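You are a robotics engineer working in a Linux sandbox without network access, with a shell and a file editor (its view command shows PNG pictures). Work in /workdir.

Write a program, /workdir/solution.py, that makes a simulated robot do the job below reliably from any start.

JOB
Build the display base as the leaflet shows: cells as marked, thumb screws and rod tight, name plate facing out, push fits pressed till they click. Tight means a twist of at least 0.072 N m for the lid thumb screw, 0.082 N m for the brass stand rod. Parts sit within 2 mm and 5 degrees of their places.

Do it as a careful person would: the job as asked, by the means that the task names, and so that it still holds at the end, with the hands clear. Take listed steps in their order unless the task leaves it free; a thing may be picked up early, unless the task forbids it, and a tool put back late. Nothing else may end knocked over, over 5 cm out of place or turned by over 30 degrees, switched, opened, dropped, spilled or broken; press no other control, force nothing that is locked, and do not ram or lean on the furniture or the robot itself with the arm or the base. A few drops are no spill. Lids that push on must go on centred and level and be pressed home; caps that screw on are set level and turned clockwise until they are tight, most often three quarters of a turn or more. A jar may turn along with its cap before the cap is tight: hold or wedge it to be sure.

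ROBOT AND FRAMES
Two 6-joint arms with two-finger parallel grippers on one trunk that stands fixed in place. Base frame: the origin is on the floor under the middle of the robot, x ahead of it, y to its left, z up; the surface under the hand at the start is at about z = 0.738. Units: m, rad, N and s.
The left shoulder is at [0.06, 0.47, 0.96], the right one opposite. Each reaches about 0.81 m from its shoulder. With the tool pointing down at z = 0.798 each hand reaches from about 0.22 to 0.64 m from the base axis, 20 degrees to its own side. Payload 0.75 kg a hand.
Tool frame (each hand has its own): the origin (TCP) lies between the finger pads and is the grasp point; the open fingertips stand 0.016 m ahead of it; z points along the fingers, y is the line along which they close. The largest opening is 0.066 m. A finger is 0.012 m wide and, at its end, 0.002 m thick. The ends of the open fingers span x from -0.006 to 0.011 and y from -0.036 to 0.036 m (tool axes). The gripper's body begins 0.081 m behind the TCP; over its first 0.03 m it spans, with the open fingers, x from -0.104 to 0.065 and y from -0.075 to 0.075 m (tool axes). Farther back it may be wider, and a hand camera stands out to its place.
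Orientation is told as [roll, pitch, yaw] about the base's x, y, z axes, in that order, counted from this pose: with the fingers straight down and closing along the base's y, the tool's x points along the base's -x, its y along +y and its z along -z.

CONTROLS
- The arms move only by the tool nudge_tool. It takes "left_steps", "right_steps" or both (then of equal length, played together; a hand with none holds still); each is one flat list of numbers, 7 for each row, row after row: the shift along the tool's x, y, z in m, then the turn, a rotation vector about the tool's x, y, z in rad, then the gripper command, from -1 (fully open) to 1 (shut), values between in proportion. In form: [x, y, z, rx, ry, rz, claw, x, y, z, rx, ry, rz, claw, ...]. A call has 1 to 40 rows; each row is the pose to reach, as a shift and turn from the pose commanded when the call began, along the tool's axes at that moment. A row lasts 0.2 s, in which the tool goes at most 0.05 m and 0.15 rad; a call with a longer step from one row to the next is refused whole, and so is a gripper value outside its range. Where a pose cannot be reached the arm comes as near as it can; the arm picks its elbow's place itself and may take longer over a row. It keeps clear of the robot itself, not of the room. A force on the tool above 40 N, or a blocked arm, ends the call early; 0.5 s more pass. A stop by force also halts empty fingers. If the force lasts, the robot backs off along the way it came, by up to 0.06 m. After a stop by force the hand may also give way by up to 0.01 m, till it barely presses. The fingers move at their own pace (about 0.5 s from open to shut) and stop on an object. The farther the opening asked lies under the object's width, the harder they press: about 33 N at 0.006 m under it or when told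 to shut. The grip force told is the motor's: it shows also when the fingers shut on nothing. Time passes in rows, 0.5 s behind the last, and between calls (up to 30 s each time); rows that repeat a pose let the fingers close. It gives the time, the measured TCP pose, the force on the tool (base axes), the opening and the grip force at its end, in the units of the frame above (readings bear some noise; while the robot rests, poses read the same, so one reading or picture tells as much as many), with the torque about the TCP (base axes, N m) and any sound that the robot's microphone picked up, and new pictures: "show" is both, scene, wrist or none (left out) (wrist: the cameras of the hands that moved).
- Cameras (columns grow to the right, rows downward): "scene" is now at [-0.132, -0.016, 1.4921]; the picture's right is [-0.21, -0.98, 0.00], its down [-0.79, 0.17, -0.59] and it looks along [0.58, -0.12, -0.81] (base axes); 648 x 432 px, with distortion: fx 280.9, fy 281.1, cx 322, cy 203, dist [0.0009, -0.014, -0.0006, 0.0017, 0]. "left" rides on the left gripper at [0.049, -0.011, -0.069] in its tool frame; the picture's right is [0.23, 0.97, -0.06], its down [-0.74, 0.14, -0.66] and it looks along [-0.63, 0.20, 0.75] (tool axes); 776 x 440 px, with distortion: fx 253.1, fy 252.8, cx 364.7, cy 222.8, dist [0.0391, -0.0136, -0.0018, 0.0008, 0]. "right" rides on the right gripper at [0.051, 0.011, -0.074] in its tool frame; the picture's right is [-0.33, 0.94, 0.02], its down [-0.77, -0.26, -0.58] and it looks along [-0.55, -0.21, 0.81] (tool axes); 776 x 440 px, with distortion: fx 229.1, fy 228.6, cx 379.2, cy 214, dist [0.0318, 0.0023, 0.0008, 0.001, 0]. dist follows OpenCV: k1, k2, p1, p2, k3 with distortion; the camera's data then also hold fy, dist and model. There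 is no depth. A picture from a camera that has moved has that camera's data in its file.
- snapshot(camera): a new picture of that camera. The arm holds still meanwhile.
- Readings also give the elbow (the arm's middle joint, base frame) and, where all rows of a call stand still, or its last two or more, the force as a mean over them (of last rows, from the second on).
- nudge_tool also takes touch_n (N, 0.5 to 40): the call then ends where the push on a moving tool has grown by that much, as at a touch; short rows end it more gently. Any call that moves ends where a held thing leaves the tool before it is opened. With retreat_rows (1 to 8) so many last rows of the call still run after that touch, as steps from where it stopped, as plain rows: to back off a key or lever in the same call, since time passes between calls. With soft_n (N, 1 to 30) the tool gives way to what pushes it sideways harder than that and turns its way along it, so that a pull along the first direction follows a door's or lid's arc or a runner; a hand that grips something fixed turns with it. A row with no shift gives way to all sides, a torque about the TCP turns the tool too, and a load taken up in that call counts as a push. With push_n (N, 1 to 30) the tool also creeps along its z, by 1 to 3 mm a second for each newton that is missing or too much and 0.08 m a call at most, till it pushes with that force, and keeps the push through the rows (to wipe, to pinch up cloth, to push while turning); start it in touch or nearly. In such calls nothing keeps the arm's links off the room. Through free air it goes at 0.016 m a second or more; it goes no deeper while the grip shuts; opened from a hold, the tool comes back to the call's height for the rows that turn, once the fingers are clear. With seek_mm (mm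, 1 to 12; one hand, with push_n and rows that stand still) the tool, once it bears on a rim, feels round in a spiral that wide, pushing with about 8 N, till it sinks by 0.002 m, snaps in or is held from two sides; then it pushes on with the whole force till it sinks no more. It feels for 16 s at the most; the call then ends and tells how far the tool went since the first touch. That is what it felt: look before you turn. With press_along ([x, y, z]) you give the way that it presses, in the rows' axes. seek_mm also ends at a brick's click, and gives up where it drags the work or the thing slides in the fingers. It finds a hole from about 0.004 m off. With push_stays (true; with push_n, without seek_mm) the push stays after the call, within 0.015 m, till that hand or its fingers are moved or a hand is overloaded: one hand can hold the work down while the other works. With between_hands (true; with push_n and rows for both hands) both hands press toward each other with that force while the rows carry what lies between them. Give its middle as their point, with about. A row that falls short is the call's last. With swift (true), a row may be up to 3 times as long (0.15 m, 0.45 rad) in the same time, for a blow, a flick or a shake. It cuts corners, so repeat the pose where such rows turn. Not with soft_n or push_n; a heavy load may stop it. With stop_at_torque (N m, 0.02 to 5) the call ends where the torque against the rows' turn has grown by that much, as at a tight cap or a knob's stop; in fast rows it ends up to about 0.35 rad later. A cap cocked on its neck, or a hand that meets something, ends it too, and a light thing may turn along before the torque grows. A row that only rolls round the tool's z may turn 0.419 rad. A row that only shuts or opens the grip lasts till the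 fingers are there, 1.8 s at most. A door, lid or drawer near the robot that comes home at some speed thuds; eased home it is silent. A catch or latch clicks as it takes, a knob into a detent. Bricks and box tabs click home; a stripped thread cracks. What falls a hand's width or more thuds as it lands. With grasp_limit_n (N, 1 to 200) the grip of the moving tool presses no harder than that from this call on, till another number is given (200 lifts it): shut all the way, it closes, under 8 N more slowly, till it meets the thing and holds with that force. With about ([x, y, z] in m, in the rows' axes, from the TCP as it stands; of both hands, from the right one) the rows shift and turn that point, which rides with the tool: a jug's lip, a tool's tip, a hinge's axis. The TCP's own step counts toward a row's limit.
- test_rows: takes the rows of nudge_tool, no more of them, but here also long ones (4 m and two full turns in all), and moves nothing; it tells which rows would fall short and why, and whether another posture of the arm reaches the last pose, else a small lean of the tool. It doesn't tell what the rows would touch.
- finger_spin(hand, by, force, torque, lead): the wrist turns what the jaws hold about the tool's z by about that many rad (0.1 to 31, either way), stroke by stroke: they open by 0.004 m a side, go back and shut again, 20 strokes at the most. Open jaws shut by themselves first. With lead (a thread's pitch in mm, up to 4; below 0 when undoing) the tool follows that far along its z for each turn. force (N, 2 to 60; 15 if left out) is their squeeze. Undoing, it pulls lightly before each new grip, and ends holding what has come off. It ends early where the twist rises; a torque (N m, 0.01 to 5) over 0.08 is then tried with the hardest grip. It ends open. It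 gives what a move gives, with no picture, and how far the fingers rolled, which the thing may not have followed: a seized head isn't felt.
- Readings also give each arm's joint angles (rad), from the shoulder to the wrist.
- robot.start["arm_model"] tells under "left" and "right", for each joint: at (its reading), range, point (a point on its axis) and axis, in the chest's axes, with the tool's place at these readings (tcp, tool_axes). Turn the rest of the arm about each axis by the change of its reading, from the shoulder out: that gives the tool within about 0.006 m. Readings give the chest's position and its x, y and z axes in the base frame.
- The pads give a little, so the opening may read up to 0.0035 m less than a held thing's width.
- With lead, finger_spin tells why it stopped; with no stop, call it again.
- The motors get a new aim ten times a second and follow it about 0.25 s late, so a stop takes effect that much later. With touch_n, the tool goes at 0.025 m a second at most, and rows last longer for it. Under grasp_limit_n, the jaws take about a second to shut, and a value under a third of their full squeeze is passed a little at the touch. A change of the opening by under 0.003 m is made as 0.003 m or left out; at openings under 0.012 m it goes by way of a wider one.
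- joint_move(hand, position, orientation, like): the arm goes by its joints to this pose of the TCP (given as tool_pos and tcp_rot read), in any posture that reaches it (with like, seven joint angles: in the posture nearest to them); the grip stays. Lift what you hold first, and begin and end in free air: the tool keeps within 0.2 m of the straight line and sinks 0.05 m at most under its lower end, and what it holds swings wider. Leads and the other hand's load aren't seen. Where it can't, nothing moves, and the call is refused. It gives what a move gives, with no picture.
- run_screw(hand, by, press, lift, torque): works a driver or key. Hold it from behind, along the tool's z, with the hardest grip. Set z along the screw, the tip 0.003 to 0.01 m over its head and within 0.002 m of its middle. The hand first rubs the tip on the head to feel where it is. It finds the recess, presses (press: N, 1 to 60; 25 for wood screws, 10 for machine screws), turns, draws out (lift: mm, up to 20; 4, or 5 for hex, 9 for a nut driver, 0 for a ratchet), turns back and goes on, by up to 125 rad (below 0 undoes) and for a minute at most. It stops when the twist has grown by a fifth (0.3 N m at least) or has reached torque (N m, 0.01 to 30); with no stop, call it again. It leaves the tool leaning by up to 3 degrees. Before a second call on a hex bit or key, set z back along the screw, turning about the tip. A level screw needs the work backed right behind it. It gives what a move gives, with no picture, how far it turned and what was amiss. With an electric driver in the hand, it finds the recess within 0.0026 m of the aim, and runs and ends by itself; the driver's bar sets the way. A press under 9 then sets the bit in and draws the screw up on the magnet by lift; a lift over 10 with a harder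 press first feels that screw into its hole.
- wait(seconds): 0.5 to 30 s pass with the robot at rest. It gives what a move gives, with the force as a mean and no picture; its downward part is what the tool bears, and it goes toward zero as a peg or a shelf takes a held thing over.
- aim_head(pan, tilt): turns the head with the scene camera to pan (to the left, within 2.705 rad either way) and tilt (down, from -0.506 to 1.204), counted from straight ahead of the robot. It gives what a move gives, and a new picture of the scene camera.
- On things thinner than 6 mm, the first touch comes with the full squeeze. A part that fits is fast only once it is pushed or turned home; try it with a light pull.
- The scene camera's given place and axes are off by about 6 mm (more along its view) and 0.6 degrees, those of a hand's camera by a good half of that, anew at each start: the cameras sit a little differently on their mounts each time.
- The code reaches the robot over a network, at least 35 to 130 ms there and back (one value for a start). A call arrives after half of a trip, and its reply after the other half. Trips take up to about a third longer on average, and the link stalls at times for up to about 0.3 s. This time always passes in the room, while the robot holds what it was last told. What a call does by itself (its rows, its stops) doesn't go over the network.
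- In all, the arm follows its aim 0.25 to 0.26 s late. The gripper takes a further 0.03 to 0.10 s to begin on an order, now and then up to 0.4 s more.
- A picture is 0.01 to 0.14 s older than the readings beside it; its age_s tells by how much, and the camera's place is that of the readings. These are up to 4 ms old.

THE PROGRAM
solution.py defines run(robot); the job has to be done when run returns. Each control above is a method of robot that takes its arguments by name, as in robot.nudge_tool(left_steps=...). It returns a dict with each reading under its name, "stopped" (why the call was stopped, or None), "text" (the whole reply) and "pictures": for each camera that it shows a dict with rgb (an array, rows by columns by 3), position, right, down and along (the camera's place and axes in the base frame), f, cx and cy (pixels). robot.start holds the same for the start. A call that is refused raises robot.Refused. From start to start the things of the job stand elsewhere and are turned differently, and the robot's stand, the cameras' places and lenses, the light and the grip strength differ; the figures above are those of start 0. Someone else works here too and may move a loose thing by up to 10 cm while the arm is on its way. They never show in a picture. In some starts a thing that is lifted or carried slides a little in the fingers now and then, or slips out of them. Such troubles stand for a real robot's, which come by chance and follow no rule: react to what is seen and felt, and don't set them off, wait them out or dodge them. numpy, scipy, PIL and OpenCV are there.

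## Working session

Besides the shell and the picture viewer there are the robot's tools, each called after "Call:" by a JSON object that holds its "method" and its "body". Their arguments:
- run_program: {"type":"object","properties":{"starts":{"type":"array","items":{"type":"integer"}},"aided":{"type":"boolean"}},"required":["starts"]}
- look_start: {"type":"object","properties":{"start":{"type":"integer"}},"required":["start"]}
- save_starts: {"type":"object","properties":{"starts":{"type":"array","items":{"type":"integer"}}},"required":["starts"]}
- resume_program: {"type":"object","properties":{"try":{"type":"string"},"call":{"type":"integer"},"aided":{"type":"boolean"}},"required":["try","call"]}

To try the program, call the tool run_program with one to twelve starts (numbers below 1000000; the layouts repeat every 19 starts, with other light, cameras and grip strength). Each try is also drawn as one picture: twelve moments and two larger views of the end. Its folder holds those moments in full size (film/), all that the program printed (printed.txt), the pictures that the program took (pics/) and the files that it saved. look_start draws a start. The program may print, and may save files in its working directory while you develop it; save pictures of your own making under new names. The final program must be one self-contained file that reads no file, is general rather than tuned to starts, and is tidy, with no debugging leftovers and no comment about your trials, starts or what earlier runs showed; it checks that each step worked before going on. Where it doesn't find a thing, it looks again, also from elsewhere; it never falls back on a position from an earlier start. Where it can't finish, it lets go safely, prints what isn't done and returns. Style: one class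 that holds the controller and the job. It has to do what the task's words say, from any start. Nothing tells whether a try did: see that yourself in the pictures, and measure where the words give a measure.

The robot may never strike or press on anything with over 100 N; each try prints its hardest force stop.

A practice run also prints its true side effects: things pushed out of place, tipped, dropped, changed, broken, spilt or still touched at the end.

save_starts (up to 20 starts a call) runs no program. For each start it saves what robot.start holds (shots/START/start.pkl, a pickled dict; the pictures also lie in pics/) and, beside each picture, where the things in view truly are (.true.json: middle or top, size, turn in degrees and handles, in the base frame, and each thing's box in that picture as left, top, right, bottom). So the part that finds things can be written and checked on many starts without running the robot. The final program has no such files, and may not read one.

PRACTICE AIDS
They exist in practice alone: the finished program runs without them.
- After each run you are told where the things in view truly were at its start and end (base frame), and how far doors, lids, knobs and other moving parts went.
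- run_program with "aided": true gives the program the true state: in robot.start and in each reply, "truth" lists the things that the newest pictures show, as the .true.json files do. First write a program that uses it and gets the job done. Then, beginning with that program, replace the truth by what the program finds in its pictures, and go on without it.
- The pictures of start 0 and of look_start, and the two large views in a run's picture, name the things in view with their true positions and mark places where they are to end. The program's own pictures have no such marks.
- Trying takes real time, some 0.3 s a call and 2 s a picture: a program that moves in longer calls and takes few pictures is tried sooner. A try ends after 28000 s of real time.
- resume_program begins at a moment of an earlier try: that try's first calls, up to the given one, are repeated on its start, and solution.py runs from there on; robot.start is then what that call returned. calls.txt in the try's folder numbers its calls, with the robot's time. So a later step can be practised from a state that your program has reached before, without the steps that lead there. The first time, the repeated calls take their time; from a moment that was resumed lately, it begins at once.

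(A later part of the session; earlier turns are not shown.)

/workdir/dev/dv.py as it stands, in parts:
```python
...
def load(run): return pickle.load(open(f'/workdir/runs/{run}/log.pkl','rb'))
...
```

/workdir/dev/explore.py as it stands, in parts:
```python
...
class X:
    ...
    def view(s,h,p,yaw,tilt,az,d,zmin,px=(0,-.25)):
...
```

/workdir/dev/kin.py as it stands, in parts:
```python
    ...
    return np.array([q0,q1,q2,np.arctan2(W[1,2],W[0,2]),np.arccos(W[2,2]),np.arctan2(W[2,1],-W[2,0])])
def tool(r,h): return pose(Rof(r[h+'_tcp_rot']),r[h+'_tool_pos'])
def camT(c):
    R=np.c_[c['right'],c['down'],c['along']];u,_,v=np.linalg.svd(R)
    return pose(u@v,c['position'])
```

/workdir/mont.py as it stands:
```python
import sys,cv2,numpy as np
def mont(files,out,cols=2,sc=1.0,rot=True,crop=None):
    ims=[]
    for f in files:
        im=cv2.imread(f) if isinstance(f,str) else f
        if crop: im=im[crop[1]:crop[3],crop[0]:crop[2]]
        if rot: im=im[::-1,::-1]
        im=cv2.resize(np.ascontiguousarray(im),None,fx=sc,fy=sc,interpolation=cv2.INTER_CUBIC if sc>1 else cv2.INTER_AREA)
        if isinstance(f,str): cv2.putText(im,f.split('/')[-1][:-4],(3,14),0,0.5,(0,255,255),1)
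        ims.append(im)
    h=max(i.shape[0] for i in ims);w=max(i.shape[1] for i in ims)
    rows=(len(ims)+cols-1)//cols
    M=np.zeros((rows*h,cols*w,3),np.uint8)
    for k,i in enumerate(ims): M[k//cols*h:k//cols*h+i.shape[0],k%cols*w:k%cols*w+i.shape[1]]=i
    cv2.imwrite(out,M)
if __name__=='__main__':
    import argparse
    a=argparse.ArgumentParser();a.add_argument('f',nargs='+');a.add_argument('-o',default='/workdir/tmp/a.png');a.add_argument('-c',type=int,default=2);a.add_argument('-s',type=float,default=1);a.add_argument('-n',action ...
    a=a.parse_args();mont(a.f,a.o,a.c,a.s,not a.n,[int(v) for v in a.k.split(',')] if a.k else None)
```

View /workdir/tmp/a.png

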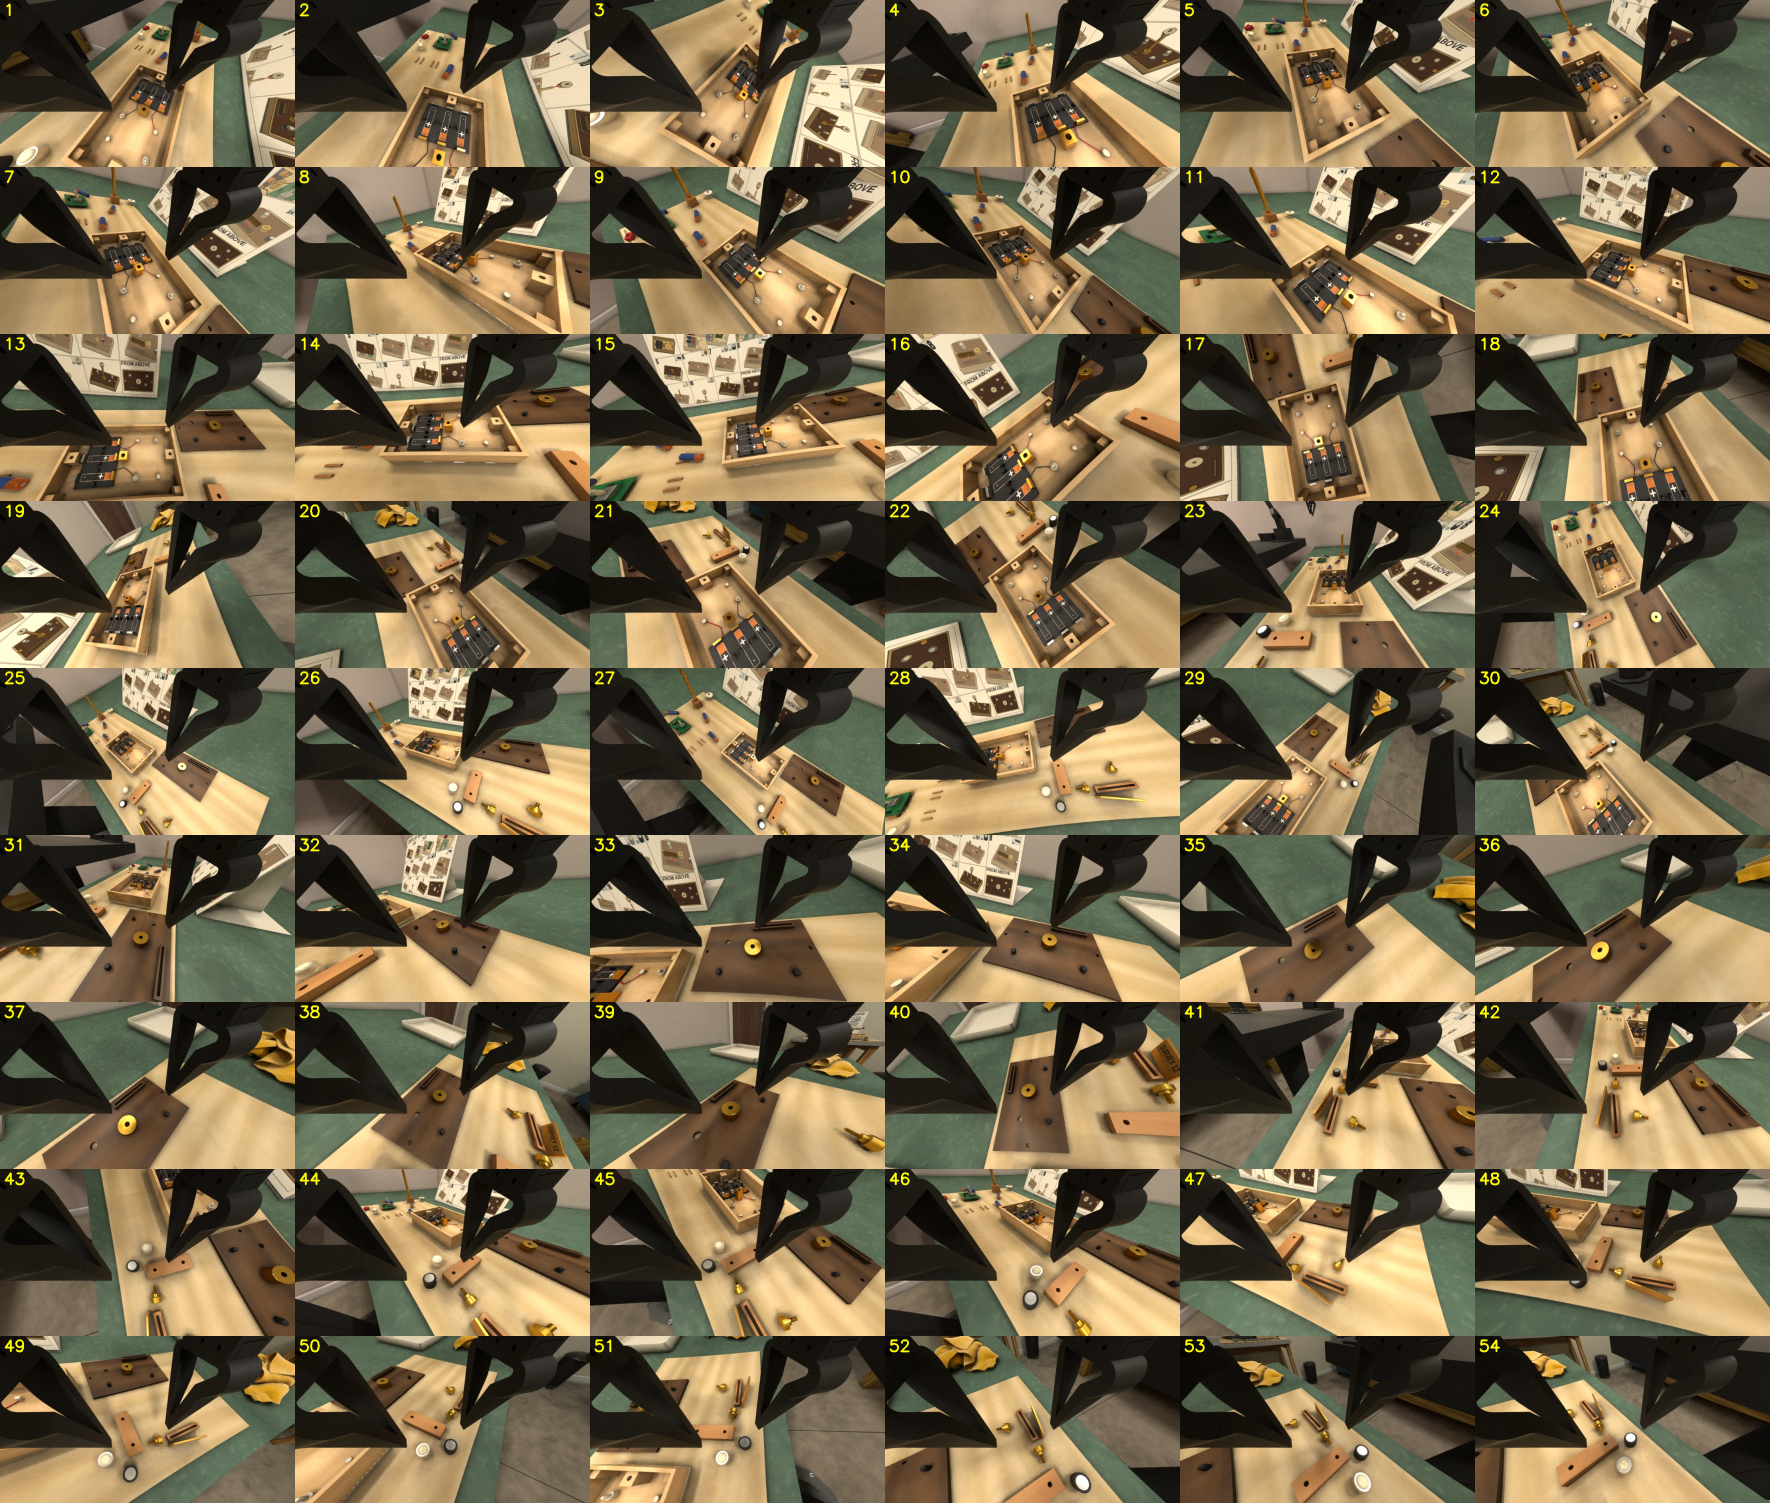

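```bash
cd /workdir; cat > src/a_geom.py <<'E'
"""Builds the display base with two soft arms, guided by their hand cameras.

Every thing has a small solid model. Fitting its edges to a picture tells where the
hand truly is, where a loose part lies and how a held part sits in the fingers.
"""
import itertools
import math
from types import SimpleNamespace as Record

import cv2
import numpy as np
from scipy import ndimage
from scipy.spatial import ConvexHull
from scipy.spatial.transform import Rotation

MM = 0.001
DEG = math.pi / 180
UP = np.array([0.0, 0.0, 1.0])


# ---------------------------------------------------------------- poses

def rx(a):
    c, s = math.cos(a), math.sin(a)
    return np.array([[1, 0, 0], [0, c, -s], [0, s, c]])


def ry(a):
    c, s = math.cos(a), math.sin(a)
    return np.array([[c, 0, s], [0, 1, 0], [-s, 0, c]])


def rz(a):
    c, s = math.cos(a), math.sin(a)
    return np.array([[c, -s, 0], [s, c, 0], [0, 0, 1]])


def turn(vector):
    return cv2.Rodrigues(np.array(vector, float))[0]


def turn_vector(R):
    return Rotation.from_matrix(R[:3, :3]).as_rotvec()


def norm(v):
    return np.linalg.norm(v, axis=-1)


def unit(v):
    return v / (norm(v)[..., None] + 1e-12)


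def turn_onto(a, b):
    """The shortest turn that takes the unit vector a onto b."""
    axis = np.cross(a, b)
    return turn(unit(axis) * math.atan2(norm(axis), a @ b))


def wrap(angle):
    return (angle + math.pi) % (2 * math.pi) - math.pi


def pose(R=None, p=(0, 0, 0)):
    T = np.eye(4)
    T[:3, 3] = p
    if R is not None:
        T[:3, :3] = R[:3, :3]
    return T


def inv(T):
    return pose(T[:3, :3].T, -T[:3, :3].T @ T[:3, 3])


def apply(T, points):
    return np.asarray(points) @ T[:3, :3].T + T[:3, 3]


def shifted(T, shift):
    return pose(T, T[:3, 3] + shift)


def stepped(T, step):
    """T shifted, and turned about its own origin, both in the outer frame's axes."""
    return pose(turn(step[3:6]) @ T[:3, :3], T[:3, 3] + step[:3])


def step_between(A, B):
    return np.r_[B[:3, 3] - A[:3, 3], turn_vector(B[:3, :3] @ A[:3, :3].T)]


# ---------------------------------------------------------------- arms

HANDS = ("left", "right")
POINTING_DOWN = np.diag([-1.0, 1.0, -1.0])
SHOULDER = {"left": np.array([0.06, 0.47, 0.96]), "right": np.array([0.06, -0.47, 0.96])}
UPPER_ARM = np.array([0.05955, 0.0, 0.3])
FOREARM = 0.3
WRIST_TO_TCP = 0.1998
JOINT_LOW = np.array([-3.0, -1.7, 0.3, -3.0, 0.12, -3.03])
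JOINT_HIGH = np.array([3.0, 1.2, 3.0, 3.0, 2.17, 3.03])


def arm_frames(hand, q):
    """The tool's pose and the arm's Jacobian at the joint angles q."""
    waist = rz(q[0])
    upper = waist @ ry(q[1])
    fore = upper @ ry(q[2])
    rolled = fore @ rz(q[3])
    R = rolled @ ry(q[4]) @ rz(q[5])
    elbow = SHOULDER[hand] + upper @ UPPER_ARM
    wrist = elbow + FOREARM * fore[:, 2]
    tcp = wrist + WRIST_TO_TCP * R[:, 2]
    axes = np.array([UP, waist[:, 1], waist[:, 1], fore[:, 2], rolled[:, 1], R[:, 2]])
    points = np.array([SHOULDER[hand], SHOULDER[hand], elbow, wrist, wrist, wrist])
    return pose(R, tcp), np.c_[np.cross(axes, tcp - points), axes].T


def forward(hand, q):
    return arm_frames(hand, q)[0]


def joints_for(hand, T):
    """The joint angles (elbow up) for a pose of the tool, or None beyond their range."""
    x, y, z = T[:3, 3] - WRIST_TO_TCP * T[:3, 2] - SHOULDER[hand]
    upper, kink = math.hypot(*UPPER_ARM), math.atan2(UPPER_ARM[0], UPPER_ARM[2])
    cosine = (x * x + y * y + z * z - upper ** 2 - FOREARM ** 2) / (2 * upper * FOREARM)
    if abs(cosine) >= 1:
        return None
    bend, waist = math.acos(cosine), math.atan2(y, x)
    lean = math.atan2(math.hypot(x, y), z) - math.atan2(FOREARM * math.sin(bend), upper + FOREARM * cosine)
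    W = (rz(waist) @ ry(lean + bend)).T @ T[:3, :3]
    q = np.array([waist, lean - kink, bend + kink, math.atan2(W[1, 2], W[0, 2]),
                  math.acos(min(1.0, W[2, 2])), math.atan2(W[2, 1], -W[2, 0])])
    return q if (q > JOINT_LOW).all() and (q < JOINT_HIGH).all() else None


E
cat > src/b_solid.py <<'E'
# ---------------------------------------------------------------- solid models

# Rough colours, by which the sides of an edge are told apart; None for what mirrors its surroundings.
COLOURS = {
    "unknown": None, "chrome": None, "steel": None,
    "mat": (215, 185, 135), "pine": (200, 165, 120), "beech": (175, 120, 75), "walnut": (90, 62, 44),
    "table": (85, 108, 85), "black": (35, 33, 32), "finger": (28, 27, 25), "holder": (52, 50, 50),
    "brass": (175, 125, 35), "copper": (190, 100, 45), "blue": (42, 58, 115), "green": (30, 100, 52),
    "red": (165, 40, 40), "white": (225, 215, 195), "grey": (190, 180, 165),
}
STUFF = {name: number for number, name in enumerate(COLOURS)}
TINTS = np.log([colour or (1, 1, 1) for colour in COLOURS.values()])
CUBE_FACES = ((0, 1, 3, 2), (4, 5, 7, 6), (0, 1, 5, 4), (2, 3, 7, 6), (0, 2, 6, 4), (1, 3, 7, 5))
CUBE_EDGES = [(a, a | bit) for a in range(8) for bit in (1, 2, 4) if not a & bit]


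def block(stuff, xs, ys, zs, sharp=True):
    """A cuboid between the given bounds (mm). Only sharp shapes lend their edges to a fit."""
    return Record(stuff=stuff, sharp=sharp, drum=None,
                  corners=np.array(list(itertools.product(sorted(xs), sorted(ys), sorted(zs))), float))


def drum(stuff, x, y, radius, zs, sharp=True):
    """An upright cylinder (mm)."""
    shape = block(stuff, span(x, 2 * radius), span(y, 2 * radius), zs, sharp)
    shape.drum = (x, y, radius, *zs)
    return shape


def span(middle, size):
    return middle - size / 2, middle + size / 2


def paint(z, layer=1):
    """The bounds of a mark on a face at the height z."""
    return z, z + 0.02 * layer


def solid(shapes, scale):
    """Turns shapes into arrays (m) for casting rays and for drawing edges."""
    shapes = sorted(shapes, key=lambda shape: shape.drum is not None)
    corners = np.array([shape.corners for shape in shapes]) * scale * MM
    middles = corners.mean(1)
    blocks = sum(shape.drum is None for shape in shapes)
    quads = corners[:blocks][:, np.array(CUBE_FACES)]
    normals = unit(np.cross(quads[:, :, 2] - quads[:, :, 0], quads[:, :, 3] - quads[:, :, 1]) * 1e6)
    normals *= np.sign(((quads.mean(2) - middles[:blocks, None]) * normals).sum(-1))[..., None]
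    sharp = np.array([shape.sharp for shape in shapes])
    owners = np.flatnonzero(sharp[:blocks])
    lines = corners[owners][:, np.array(CUBE_EDGES)].reshape(-1, 2, 3)
    owners = np.repeat(owners, len(CUBE_EDGES))
    flat = np.ptp(corners[:, :, 2], axis=1) < 0.2 * MM
    drawn = ~flat[owners] | (lines[:, :, 2].min(1) > middles[owners, 2])
    return Record(stuff=np.array([STUFF[shape.stuff] for shape in shapes]), sharp=sharp, flat=flat, blocks=blocks,
                  corners=corners, middles=middles, radii=norm(corners - middles[:, None]).max(1),
                  normals=normals, offsets=(quads.mean(2) * normals).sum(-1), lines=lines[drawn], owners=owners[drawn],
                  drums=np.array([shape.drum for shape in shapes[blocks:]]).reshape(-1, 5) * scale * MM)


def cast_one(model, origin, rays):
    """Where rays from one point enter the shapes of a model: ray, distance, shape and face of each hit."""
    to_middle = model.middles - origin
    along = rays @ to_middle.T
    ray, shape = np.nonzero(((to_middle ** 2).sum(1) - along ** 2 < model.radii ** 2) & (along > -model.radii))
    enter, leave, face = np.zeros(len(ray)), np.zeros(len(ray)), np.zeros(len(ray), int)
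    boxy = shape < model.blocks
    if boxy.any():
        slope = np.einsum("nfk,nk->nf", model.normals[shape[boxy]], rays[ray[boxy]]) + 1e-15
        reach = (model.offsets - model.normals @ origin)[shape[boxy]] / slope
        entering = np.where(slope < 0, reach, -np.inf)
        enter[boxy], face[boxy] = entering.max(1), entering.argmax(1)
        leave[boxy] = np.where(slope > 0, reach, np.inf).min(1)
    if not boxy.all():
        drums, d = model.drums[shape[~boxy] - model.blocks], rays[ray[~boxy]] + 1e-15
        off = origin[:2] - drums[:, :2]
        a, b = (d[:, :2] ** 2).sum(1), (d[:, :2] * off).sum(1)
        square = b * b - a * ((off ** 2).sum(1) - drums[:, 2] ** 2)
        root = np.sign(square) * np.sqrt(abs(square))
        ends = (drums[:, 3:] - origin[2]) / d[:, 2:]
        enter[~boxy] = np.maximum((-b - root) / a, ends.min(1))
        leave[~boxy] = np.minimum((-b + root) / a, ends.max(1))
        face[~boxy] = np.where((-b - root) / a > ends.min(1), 6, 4 + ends.argmin(1))
    hit = (enter < leave) & (enter > 0)
    return ray[hit], enter[hit], shape[hit], face[hit]


def cast(things, origin, rays):
    """The nearest hit of each ray among (model, pose) pairs: distance, stuff, face and thing."""
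    depth = np.full(len(rays), 9.0)
    stuff, face, thing = np.zeros(len(rays), int), np.zeros(len(rays), int), np.full(len(rays), -1)
    for number, (model, T) in enumerate(things):
        ray, far, shape, side = cast_one(model, apply(inv(T), origin), rays @ T[:3, :3])
        order = np.argsort(-far)
        order = order[far[order] < depth[ray[order]]]
        ray = ray[order]
        depth[ray], stuff[ray], face[ray], thing[ray] = far[order], model.stuff[shape[order]], side[order], number
    return depth, stuff, face, thing


def outline(model, eye, pitch):
    """Points on a model's edges as seen from eye, about pitch (rad) apart, with their tangents and shapes."""
    lines, owners = [model.lines], [model.owners]
    points, tangents, shapes = [], [], []
    for shape, (x, y, radius, low, high) in enumerate(model.drums, model.blocks):
        if not model.sharp[shape]:
            continue
        count = int(np.clip(2 * math.pi * radius / (pitch * norm(model.middles[shape] - eye)), 6, 80))
        angle = np.arange(count) * 2 * math.pi / count
        out = np.c_[np.cos(angle), np.sin(angle), np.zeros(count)]
        for z in (high,) if model.flat[shape] else (low, high):
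            points.append(radius * out + (x, y, z))
            tangents.append(out[:, [1, 0, 2]] * (-1, 1, 0))
            shapes.append(np.full(count, shape))
        away = math.hypot(eye[0] - x, eye[1] - y)
        if away > radius and not model.flat[shape]:
            for side in (-1, 1):
                a = math.atan2(eye[1] - y, eye[0] - x) + side * math.acos(radius / away)
                lines.append([[(x + radius * math.cos(a), y + radius * math.sin(a), z) for z in (low, high)]])
                owners.append([shape])
    lines, owners = np.concatenate(lines), np.concatenate(owners)
    ways = lines[:, 1] - lines[:, 0]
    seen = norm(unit(lines[:, 1] - eye) - unit(lines[:, 0] - eye))
    counts = np.minimum(np.round(seen / pitch), 60).astype(int)
    line = np.repeat(np.arange(len(lines)), counts)
    part = (np.arange(len(line)) - (np.cumsum(counts) - counts)[line] + 0.5) / counts[line]
    points.append(lines[line, 0] + part[:, None] * ways[line])
    return np.concatenate(points), np.concatenate(tangents + [unit(ways)[line]]), np.concatenate(shapes + [owners[line]])


E
cat > src/d_vision.py <<'E'
# ---------------------------------------------------------------- fitting models to pictures

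def make_view(picture):
    """A picture freed of its distortion, with its lens and the camera's pose as read."""
    K = np.array([[picture["f"], 0, picture["cx"]], [0, picture.get("fy", picture["f"]), picture["cy"]], [0, 0, 1]])
    rgb = np.asarray(picture["rgb"], np.float32)
    rows, columns = rgb.shape[:2]
    u, v = cv2.initUndistortRectifyMap(K, np.array(picture.get("dist", np.zeros(5)), float), None, K,
                                       (columns, rows), cv2.CV_32FC1)
    valid = (u > 2) & (u < columns - 3) & (v > 2) & (v < rows - 3)
    valid[[0, 1, -2, -1]] = valid[:, [0, 1, -2, -1]] = False
    axes = Rotation.from_matrix(np.c_[picture["right"], picture["down"], picture["along"]]).as_matrix()
    rgb = cv2.GaussianBlur(cv2.remap(rgb, u, v, cv2.INTER_LINEAR, borderMode=cv2.BORDER_REPLICATE), (0, 0), 0.6)
    return Record(rgb=rgb, log=np.log(rgb + 12), valid=valid, f=np.diag(K)[:2], centre=K[:2, 2],
                  pose=pose(axes, picture["position"]))


def project(view, points):
    seen = apply(inv(view.pose), points)
    return seen[..., :2] / np.maximum(seen[..., 2:], 1e-4) * view.f + view.centre


def rays_through(view, pixels):
    flat = (np.asarray(pixels, float) - view.centre) / view.f
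    return unit(np.concatenate([flat, np.ones_like(flat[..., :1])], -1)) @ view.pose[:3, :3].T


def at_pixels(image, pixels):
    rows, columns = image.shape[:2]
    index = (np.clip(pixels[..., 1] + 0.5, 0, rows - 1).astype(np.int32) * columns
             + np.clip(pixels[..., 0] + 0.5, 0, columns - 1).astype(np.int32))
    return image.reshape(rows * columns, *image.shape[2:]).take(index, axis=0)


def between_pixels(image, pixels):
    return cv2.remap(image, pixels.astype(np.float32), None, cv2.INTER_LINEAR, borderMode=cv2.BORDER_REPLICATE)


def subset(record, chosen):
    return Record(**{name: value[chosen] for name, value in vars(record).items()})


def visible_edges(view, things, others=(), spacing=5.0):
    """Points on those edges of the things that the camera should see, with the change of colour across each."""
    eye, pixel = view.pose[:3, 3], 1 / view.f[0]
    parts = []
    for number, (model, T) in enumerate(things):
        points, tangents, shapes = outline(model, apply(inv(T), eye), spacing * pixel)
        parts.append((apply(T, points), tangents @ T[:3, :3].T, shapes, np.full(len(shapes), number)))
    e = Record(**dict(zip(("point", "tangent", "shape", "thing"), map(np.concatenate, zip(*parts)))))
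    e.pixel = project(view, e.point)
    e = subset(e, at_pixels(view.valid, e.pixel))
    ray, far = unit(e.point - eye), norm(e.point - eye)
    side = unit(np.cross(e.tangent, ray))
    along = unit(project(view, e.point + 1e-5 * e.tangent) - e.pixel)
    e.normal = along[:, ::-1] * (1, -1)
    gain = ((project(view, e.point + side * (far * pixel)[:, None]) - e.pixel) * e.normal).sum(1)
    offsets = np.array([-1.8, -0.25, 0.25, 1.8])[:, None, None] * side * (pixel / (gain + 1e-9))[:, None]
    hits = cast([*things, *others], eye, unit(ray + offsets).reshape(-1, 3))
    depth, stuff, face, thing = (a.reshape(4, -1) for a in hits)
    slack = 0.3 * MM + 1.5 * far * pixel
    own = (abs(depth[1:3] - far) < slack) & (thing[1:3] == e.thing)
    differs = (stuff[1] != stuff[2]) | (face[1] != face[2]) | (abs(depth[1] - depth[2]) > 3 * MM + 2 * slack)
    shown = own.any(0) & (depth[1:3].min(0) > far - slack) & (depth.min(0) > far - 8 * slack) & differs
    e.alone = (stuff[0] == stuff[1]) & (stuff[2] == stuff[3]) & (face[0] == face[1]) & (face[2] == face[3])
    e.stuff = stuff[1:3].T
    change = TINTS[stuff[2]] - TINTS[stuff[1]]
    known = TINTS[stuff[1:3]].any(-1).all(0) & (norm(change) > 0.7)
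    e.change = unit(change) * known[:, None]
    masked = (stuff[1] == stuff[2]) & (stuff[0] != stuff[3])
    thin = (stuff[1] != stuff[2]) & (stuff[0] == stuff[3])
    return subset(e, shown & ~masked & ~thin)


def edge_strength(difference, change):
    """How much (0 to 1) steps in log colour look like the edges expected; change is zero where any step will do."""
    signed = np.einsum("...k,...k->...", difference, change)
    square = np.where(change.any(-1), np.maximum(signed, 0) ** 2 * 0.25,
                      np.einsum("...k,...k->...", difference, difference))
    return square / (square + np.float32(0.012))


def pixel_flow(view, points, pivot):
    """How the pixels of points move with a shift and a turn about pivot: n by 2 by 6."""
    seen = apply(inv(view.pose), points)
    axes = view.pose[:3, :3].T
    shift = (axes[:2] - (seen[:, :2] / seen[:, 2:])[..., None] * axes[2]) * (view.f / seen[:, 2:])[..., None]
    return np.concatenate([shift, np.cross((points - pivot)[:, None], shift)], -1)


def rough_step(view, edges, flow):
    """Searches the whole range of doubt (flow: pixels for each standard deviation) for the best overlay."""
    random = np.random.default_rng(0)
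    chosen = random.permutation(len(flow))[:160]
    e, flow = subset(edges, chosen), flow[chosen]
    across = np.einsum("nk,nkp->np", e.normal, flow)
    power, axes = np.linalg.eigh(across.T @ across / len(across))
    pixels = np.sqrt(np.maximum(power, 1e-9))
    change = e.change.astype(np.float32)
    guesses = random.normal(size=(1200, len(power))) * 1.2
    guesses[0] = 0
    for width, keep in ((max(3.0, pixels.max() / 2.5), 40), (max(2.5, pixels.max() / 4), 25), (2.0, 12), (1.5, 1)):
        spots = (e.pixel + (guesses @ flow.reshape(-1, len(power)).T).reshape(len(guesses), -1, 2)).astype(np.float32)
        arm = (width * e.normal).astype(np.float32)
        steps = (at_pixels(view.log, spots + arm) - at_pixels(view.log, spots - arm)) * np.float32(width ** -0.7)
        score = edge_strength(steps, change).mean(1) - 0.003 * (guesses ** 2).sum(1)
        best = guesses[np.argsort(-score)[:keep]]
        jitter = (random.normal(size=(500, len(power))) * np.minimum(0.5 * width / pixels, 0.7)) @ axes.T
        guesses = np.r_[best, best[random.integers(keep, size=500)] + jitter * random.uniform(0.2, 1, (500, 1))]
    return best[0]


def edge_candidates(view, edges, reach):
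    """The three best edges within reach (pixels) across each edge point: their offsets and strengths."""
    ticks = np.arange(-reach - 2, reach + 3)
    line = edges.pixel[:, None] + ticks[:, None] * edges.normal[:, None]
    along = (edges.normal[:, ::-1] * (1, -1))[:, None]
    profile = sum(between_pixels(view.rgb, line + k * along) for k in (-1.3, 0, 1.3)) / 3 + 12
    slope = norm(profile[:, 2:] - profile[:, :-2])
    strength = edge_strength(np.log(profile[:, 3:-1] / profile[:, 1:-3]), edges.change[:, None])
    before, here, after = slope[:, :-2], slope[:, 1:-1], slope[:, 2:]
    strength *= (here >= before) & (here > after) & (here > 4)
    offset = ticks[2:-2] + np.clip(0.5 * (after - before) / np.maximum(2 * here - before - after, 1e-6), -0.5, 0.5)
    best = np.argsort(-strength, axis=1)[:, :3]
    return np.take_along_axis(offset, best, 1), np.take_along_axis(strength, best, 1)


def fit(view, things, others, pivot, doubt, spacing=5.0, search=True):
    """Finds the common move of the things that lays their edges on the picture's.

    The columns of doubt are the moves (shift, turn about pivot) of one standard deviation each.
    Gives the move as a pose, the share of edges met, their number and the covariance left.
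    """
    size = doubt.shape[1]
    state, weight = np.zeros(size), np.eye(size)
    result = Record(move=np.eye(4), share=0.0, count=0, covariance=doubt @ doubt.T, surprise=0.0)
    for reach, blurs in ((0, ()), (6, (3.0, 2.2, 1.6, 1.2)), (3, (1.2, 0.9, 0.7, 0.7)))[0 if search else 1:]:
        edges = visible_edges(view, [(model, result.move @ T) for model, T in things], others,
                              spacing if reach else 1.5 * spacing)
        if len(edges.pixel) < 8:
            result.share = 0.0
            return result
        flow = pixel_flow(view, edges.point, apply(result.move, pivot)) @ doubt
        if not reach:
            state = rough_step(view, edges, flow)
        else:
            across = np.einsum("nk,nkp->np", edges.normal, flow)
            offsets, strengths = edge_candidates(view, edges, reach)
            offsets += (across @ state)[:, None]
            for blur in blurs:
                misses = offsets - (across @ state)[:, None]
                belief = strengths * np.exp(-0.5 * (misses / blur) ** 2)
                belief *= (np.where(edges.alone, 1, 0.3) / (belief.sum(1) + 0.25) / (1.5 * blur) ** 2)[:, None]
                weight = (across.T * belief.sum(1)) @ across + np.eye(size)
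                state = state + np.linalg.solve(weight, across.T @ (belief * misses).sum(1) - state)
            met = ((abs(offsets - (across @ state)[:, None]) < 1.2) * np.minimum(2.5 * strengths, 1)).max(1)
            result.share, result.count, result.edges, result.met = met.mean(), len(met), edges, met
        result.move = stepped(pose(p=pivot), doubt @ state) @ pose(p=-pivot)
    result.covariance, result.surprise = doubt @ np.linalg.inv(weight) @ doubt.T, float(norm(state))
    return result


def spread(shift, angle, axes=np.eye(3)):
    """Doubt of so many mm along and degrees about the given axes."""
    doubt = np.zeros((6, 6))
    doubt[:3, :3], doubt[3:, 3:] = axes[:3, :3] * np.multiply(shift, MM), axes[:3, :3] * np.multiply(angle, DEG)
    return doubt


E
cat > src/c_models.py <<'E'
def finger_shapes(side):
    """One finger in the tool's axes, with its tip's inner edge at y = 0."""
    sections = [(16, -4.7, 4.7, 0, 2), (-40, -26.5, 17, 5.6, 22), (-53, -31, 21, 7, 27), (-85, -31, 19, 10, 27)]
    shapes = []
    for front, back in zip(sections, sections[1:]):
        shape = block("finger", (0, 1), (0, 1), (0, 1), sharp=not shapes)
        shape.corners = np.array([(cut[1 + i], side * cut[3 + j], cut[0])
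                                  for i in (0, 1) for j in (0, 1) for cut in (back, front)], float)
        shapes.append(shape)
    return shapes

def box_shapes():
    s=[block('pine',(-95,95),(-60,60),(0,4),False)]
    for k in (-1,1):
        s+=[block('pine',(-95,95),(55*k,60*k),(0,34)),block('pine',(90*k,95*k),(-55,55),(0,34))]
    return s
def mat_shapes():
    return [block('mat',(-400,400),(-170,130),(-9,0)),block('table',(-600,600),(-220,400),(-20,-9),False)]
E
cat > dev/core.py <<'E'
import glob,sys
for _f in sorted(glob.glob('/workdir/src/*.py')):
    if _f.split('/')[-1][0]<'m': exec(compile(open(_f).read(),_f,'exec'))
np.set_printoptions(precision=2,suppress=True,linewidth=170)
from dv import *
def tool(r,h): return pose(rz(r[h+'_tcp_rot'][2])@ry(r[h+'_tcp_rot'][1])@rx(r[h+'_tcp_rot'][0])@POINTING_DOWN,r[h+'_tool_pos'])
def overlay(view,things,others=(),sc=2,crop=None,spacing=3,col=(0,255,0),gamma=1):
    x0,y0,x1,y1=crop or (0,0,view.rgb.shape[1],view.rgb.shape[0])
    x0=max(x0,0);y0=max(y0,0)
    im=cv2.resize((255*(view.rgb[y0:y1,x0:x1,::-1]/255)**gamma).astype(np.uint8),None,fx=sc,fy=sc,interpolation=cv2.INTER_CUBIC)
    if things:
        e=visible_edges(view,things,others,spacing)
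        for p in e.pixel:
            u,v=((p-(x0,y0)+.5)*sc-.5).round().astype(int)
            if 0<=u<im.shape[1] and 0<=v<im.shape[0]:
                if sc>=4: cv2.circle(im,(int(u),int(v)),1,col,-1)
                else: im[v,u]=col
    return im
def ortho(view,T,s,xs,ys,z,res=5,step=10,gamma=1):
    X,Y=np.meshgrid(np.arange(xs[0]*res,xs[1]*res)/res,np.arange(ys[1]*res,ys[0]*res,-1)/res)
    uv=project(view,apply(T,np.stack([X,Y,X*0+z],-1)*s*MM))
    im=cv2.remap(view.rgb,uv.astype(np.float32),None,cv2.INTER_CUBIC)
    im=np.ascontiguousarray((255*(im.clip(0,255)/255)**gamma).astype(np.uint8)[...,::-1])
    for x in range(-(-xs[0]//step)*step,xs[1],step):
        u=int((x-xs[0])*res);cv2.putText(im,str(x),(u-10,10),0,.35,(0,255,255),1)
        for y in range(-(-ys[0]//step)*step,ys[1],step):
            v=int((ys[1]-y)*res);cv2.circle(im,(u,v),1,(255,255,0),-1)
            if x<xs[0]+step: cv2.putText(im,str(y),(0,v+3),0,.35,(0,255,255),1)
    return im
FING=[solid(finger_shapes(k),1) for k in (-1,1)]
def fingers(T,w): return [(m,T@pose(p=(0,k*w/2,0))) for m,k in zip(FING,(-1,1))]
E
cat > tmp/t1.py <<'E'
import sys,time; sys.path.insert(0,'/workdir/dev')
from core import *
D=load('004_start0');s=.977
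KIT=pose(rz(-86*DEG),(.488,-.09,.7467))
th=[(solid(box_shapes(),s),KIT),(solid(mat_shapes(),s),KIT)]
ims=[];V={}
for i in (2,13,17,21,5,14):
    p=D['pics'][i];v=make_view(p['pic']);T=tool(p['r'],'right');M=shifted(inv(T)@v.pose,(-.003,-.0037,-.0023));v.pose=T@M;T0=T
    t=time.time()
    for k in range(2):
        r=fit(v,th,fingers(T,.066),T[:3,3],spread(6/(1+2*k),3/(1+2*k)));T=inv(r.move)@T;v.pose=T@M
    print(i,r.share,r.count,step_between(T0,T)*[1e3,1e3,1e3,57,57,57],time.time()-t)
    ims.append(overlay(v,th+fingers(T,.066),sc=1,spacing=2));V[i]=v
mont(ims,'tmp/a.png',2,1,True)
pickle.dump(V,open('tmp/V.pkl','wb'))
E
export OMP_NUM_THREADS=1 OPENBLAS_NUM_THREADS=1; python3 tmp/t1.py
```

```text
2 0.8362343530841189 228 [-0.93  5.88  0.66  0.94 -1.2  -1.72] 0.04271888732910156
13 0.953880521925241 209 [-3.69  2.66  0.36  0.57 -0.89 -1.93] 0.04271721839904785
17 0.9543855503821886 250 [-0.53  3.54  2.76  1.09  0.13 -2.01] 0.05257153511047363
21 0.9658529641118908 254 [-0.06  6.16  0.67  1.25 -0.82 -1.92] 0.05520343780517578
5 0.8994961913929703 296 [-0.95  0.52  0.33  0.74 -1.04 -1.82] 0.0608673095703125
14 0.7869630632639064 321 [-5.34  6.16  4.8   0.36  0.86 -2.16] 0.05486273765563965
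```

View /workdir/tmp/a.png

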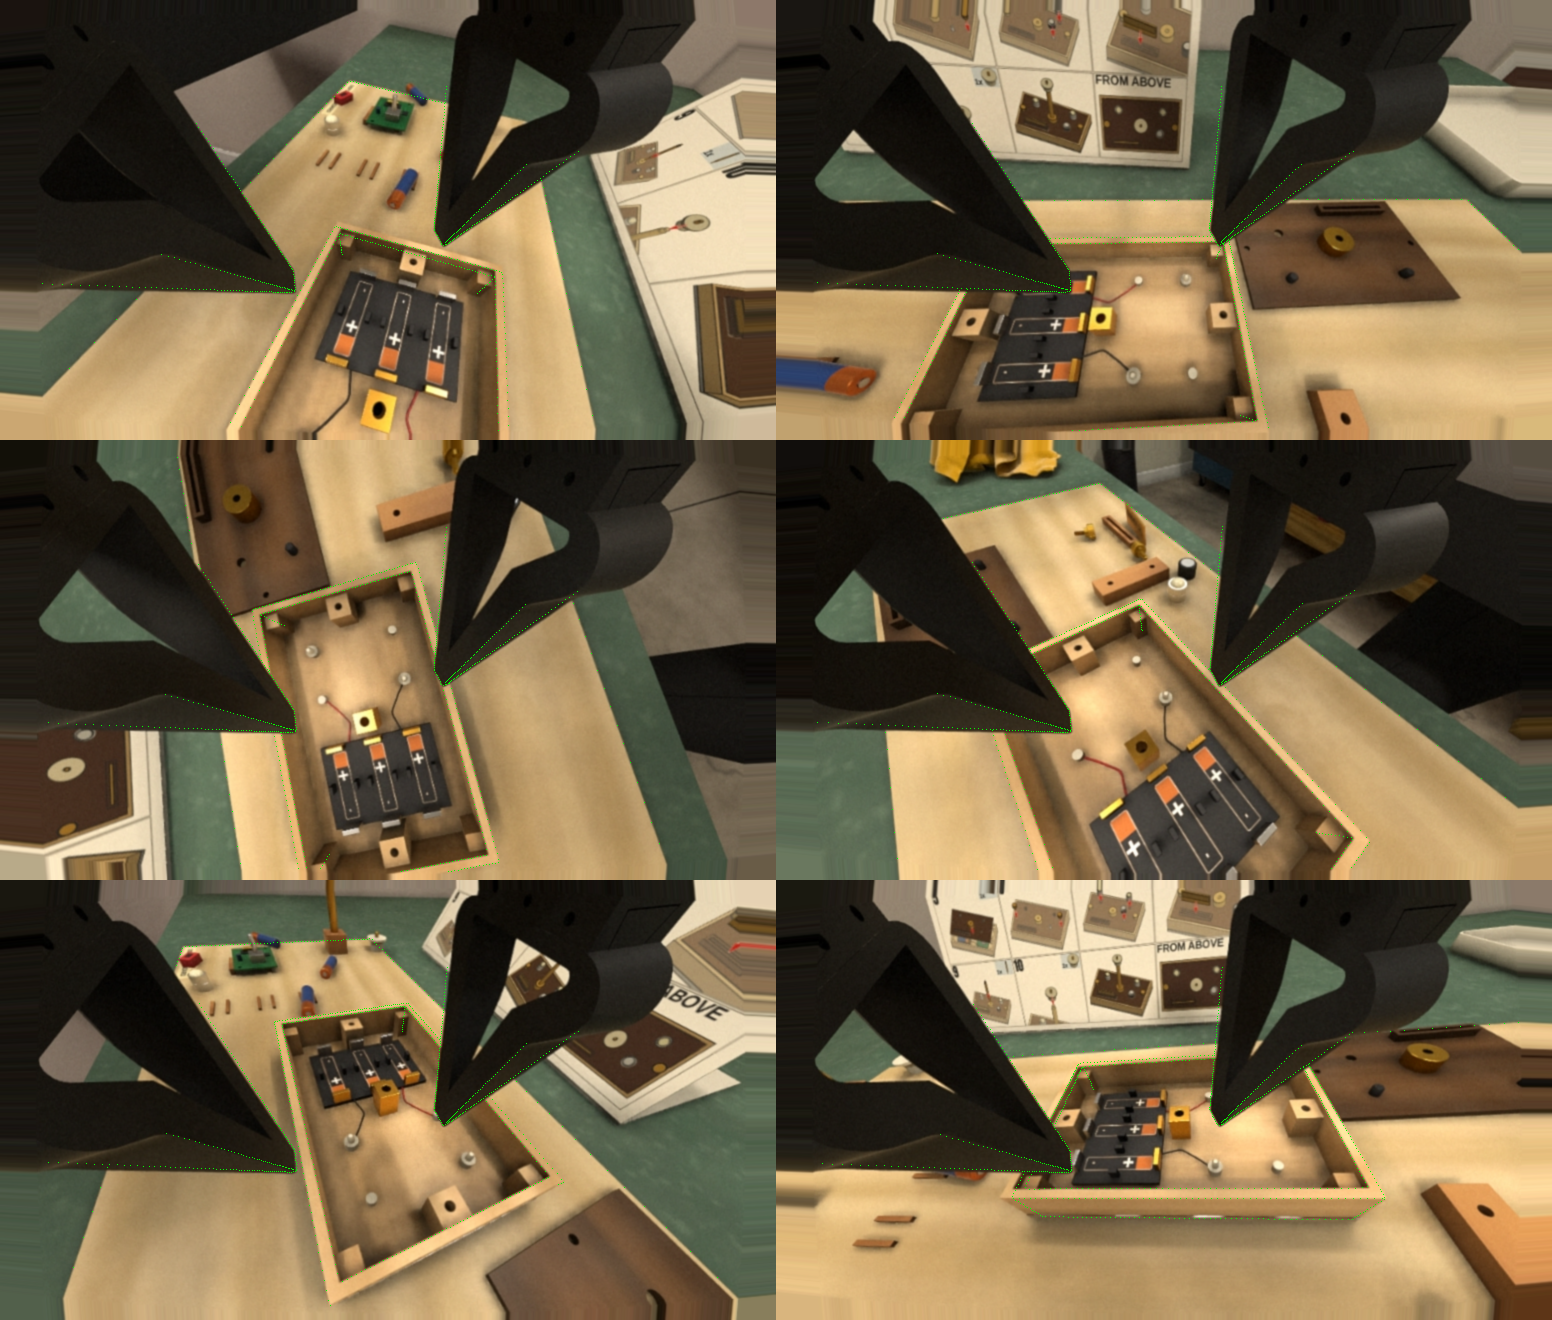

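```bash
cd /workdir; cat > tmp/t1.py <<'E'
import sys,time; sys.path.insert(0,'/workdir/dev')
from core import *
D=load('004_start0');s=.977
KIT=pose(rz(-86*DEG),(.488,-.09,.7467))
th=[(solid(box_shapes(),s),KIT),(solid(mat_shapes(),s),KIT)]
V={}
for i in range(1,len(D['pics'])):
    p=D['pics'][i];v=make_view(p['pic']);T=tool(p['r'],'right');M=shifted(inv(T)@v.pose,(-.003,-.0037,-.0023));T0=T;T=stepped(T,np.array([-.002,.004,.001,.014,-.01,-.033]));v.pose=T@M
    for k in range(2):
        r=fit(v,th,fingers(T,p['r']['right_width']),T[:3,3],spread(4/(1+k),1.5/(1+k)));T=inv(r.move)@T;v.pose=T@M
    V[i]=v.pose
pickle.dump(V,open('tmp/V.pkl','wb'))
def vw(i):
    v=make_view(D['pics'][i]['pic']);v.pose=V[i];return v
mont([ortho(vw(17),KIT,s,(-100,100),(-62,62),31,4.5),ortho(vw(16),KIT,s,(-100,100),(-62,62),10,4.5),ortho(vw(21),KIT,s,(-90,20),(-45,45),6,8),ortho(vw(11),KIT,s,(-90,20),(-45,45),6,8)],'tmp/a.png',2,1,False)
E
export OMP_NUM_THREADS=1 OPENBLAS_NUM_THREADS=1; python3 tmp/t1.py
```

```text
(no output)
```

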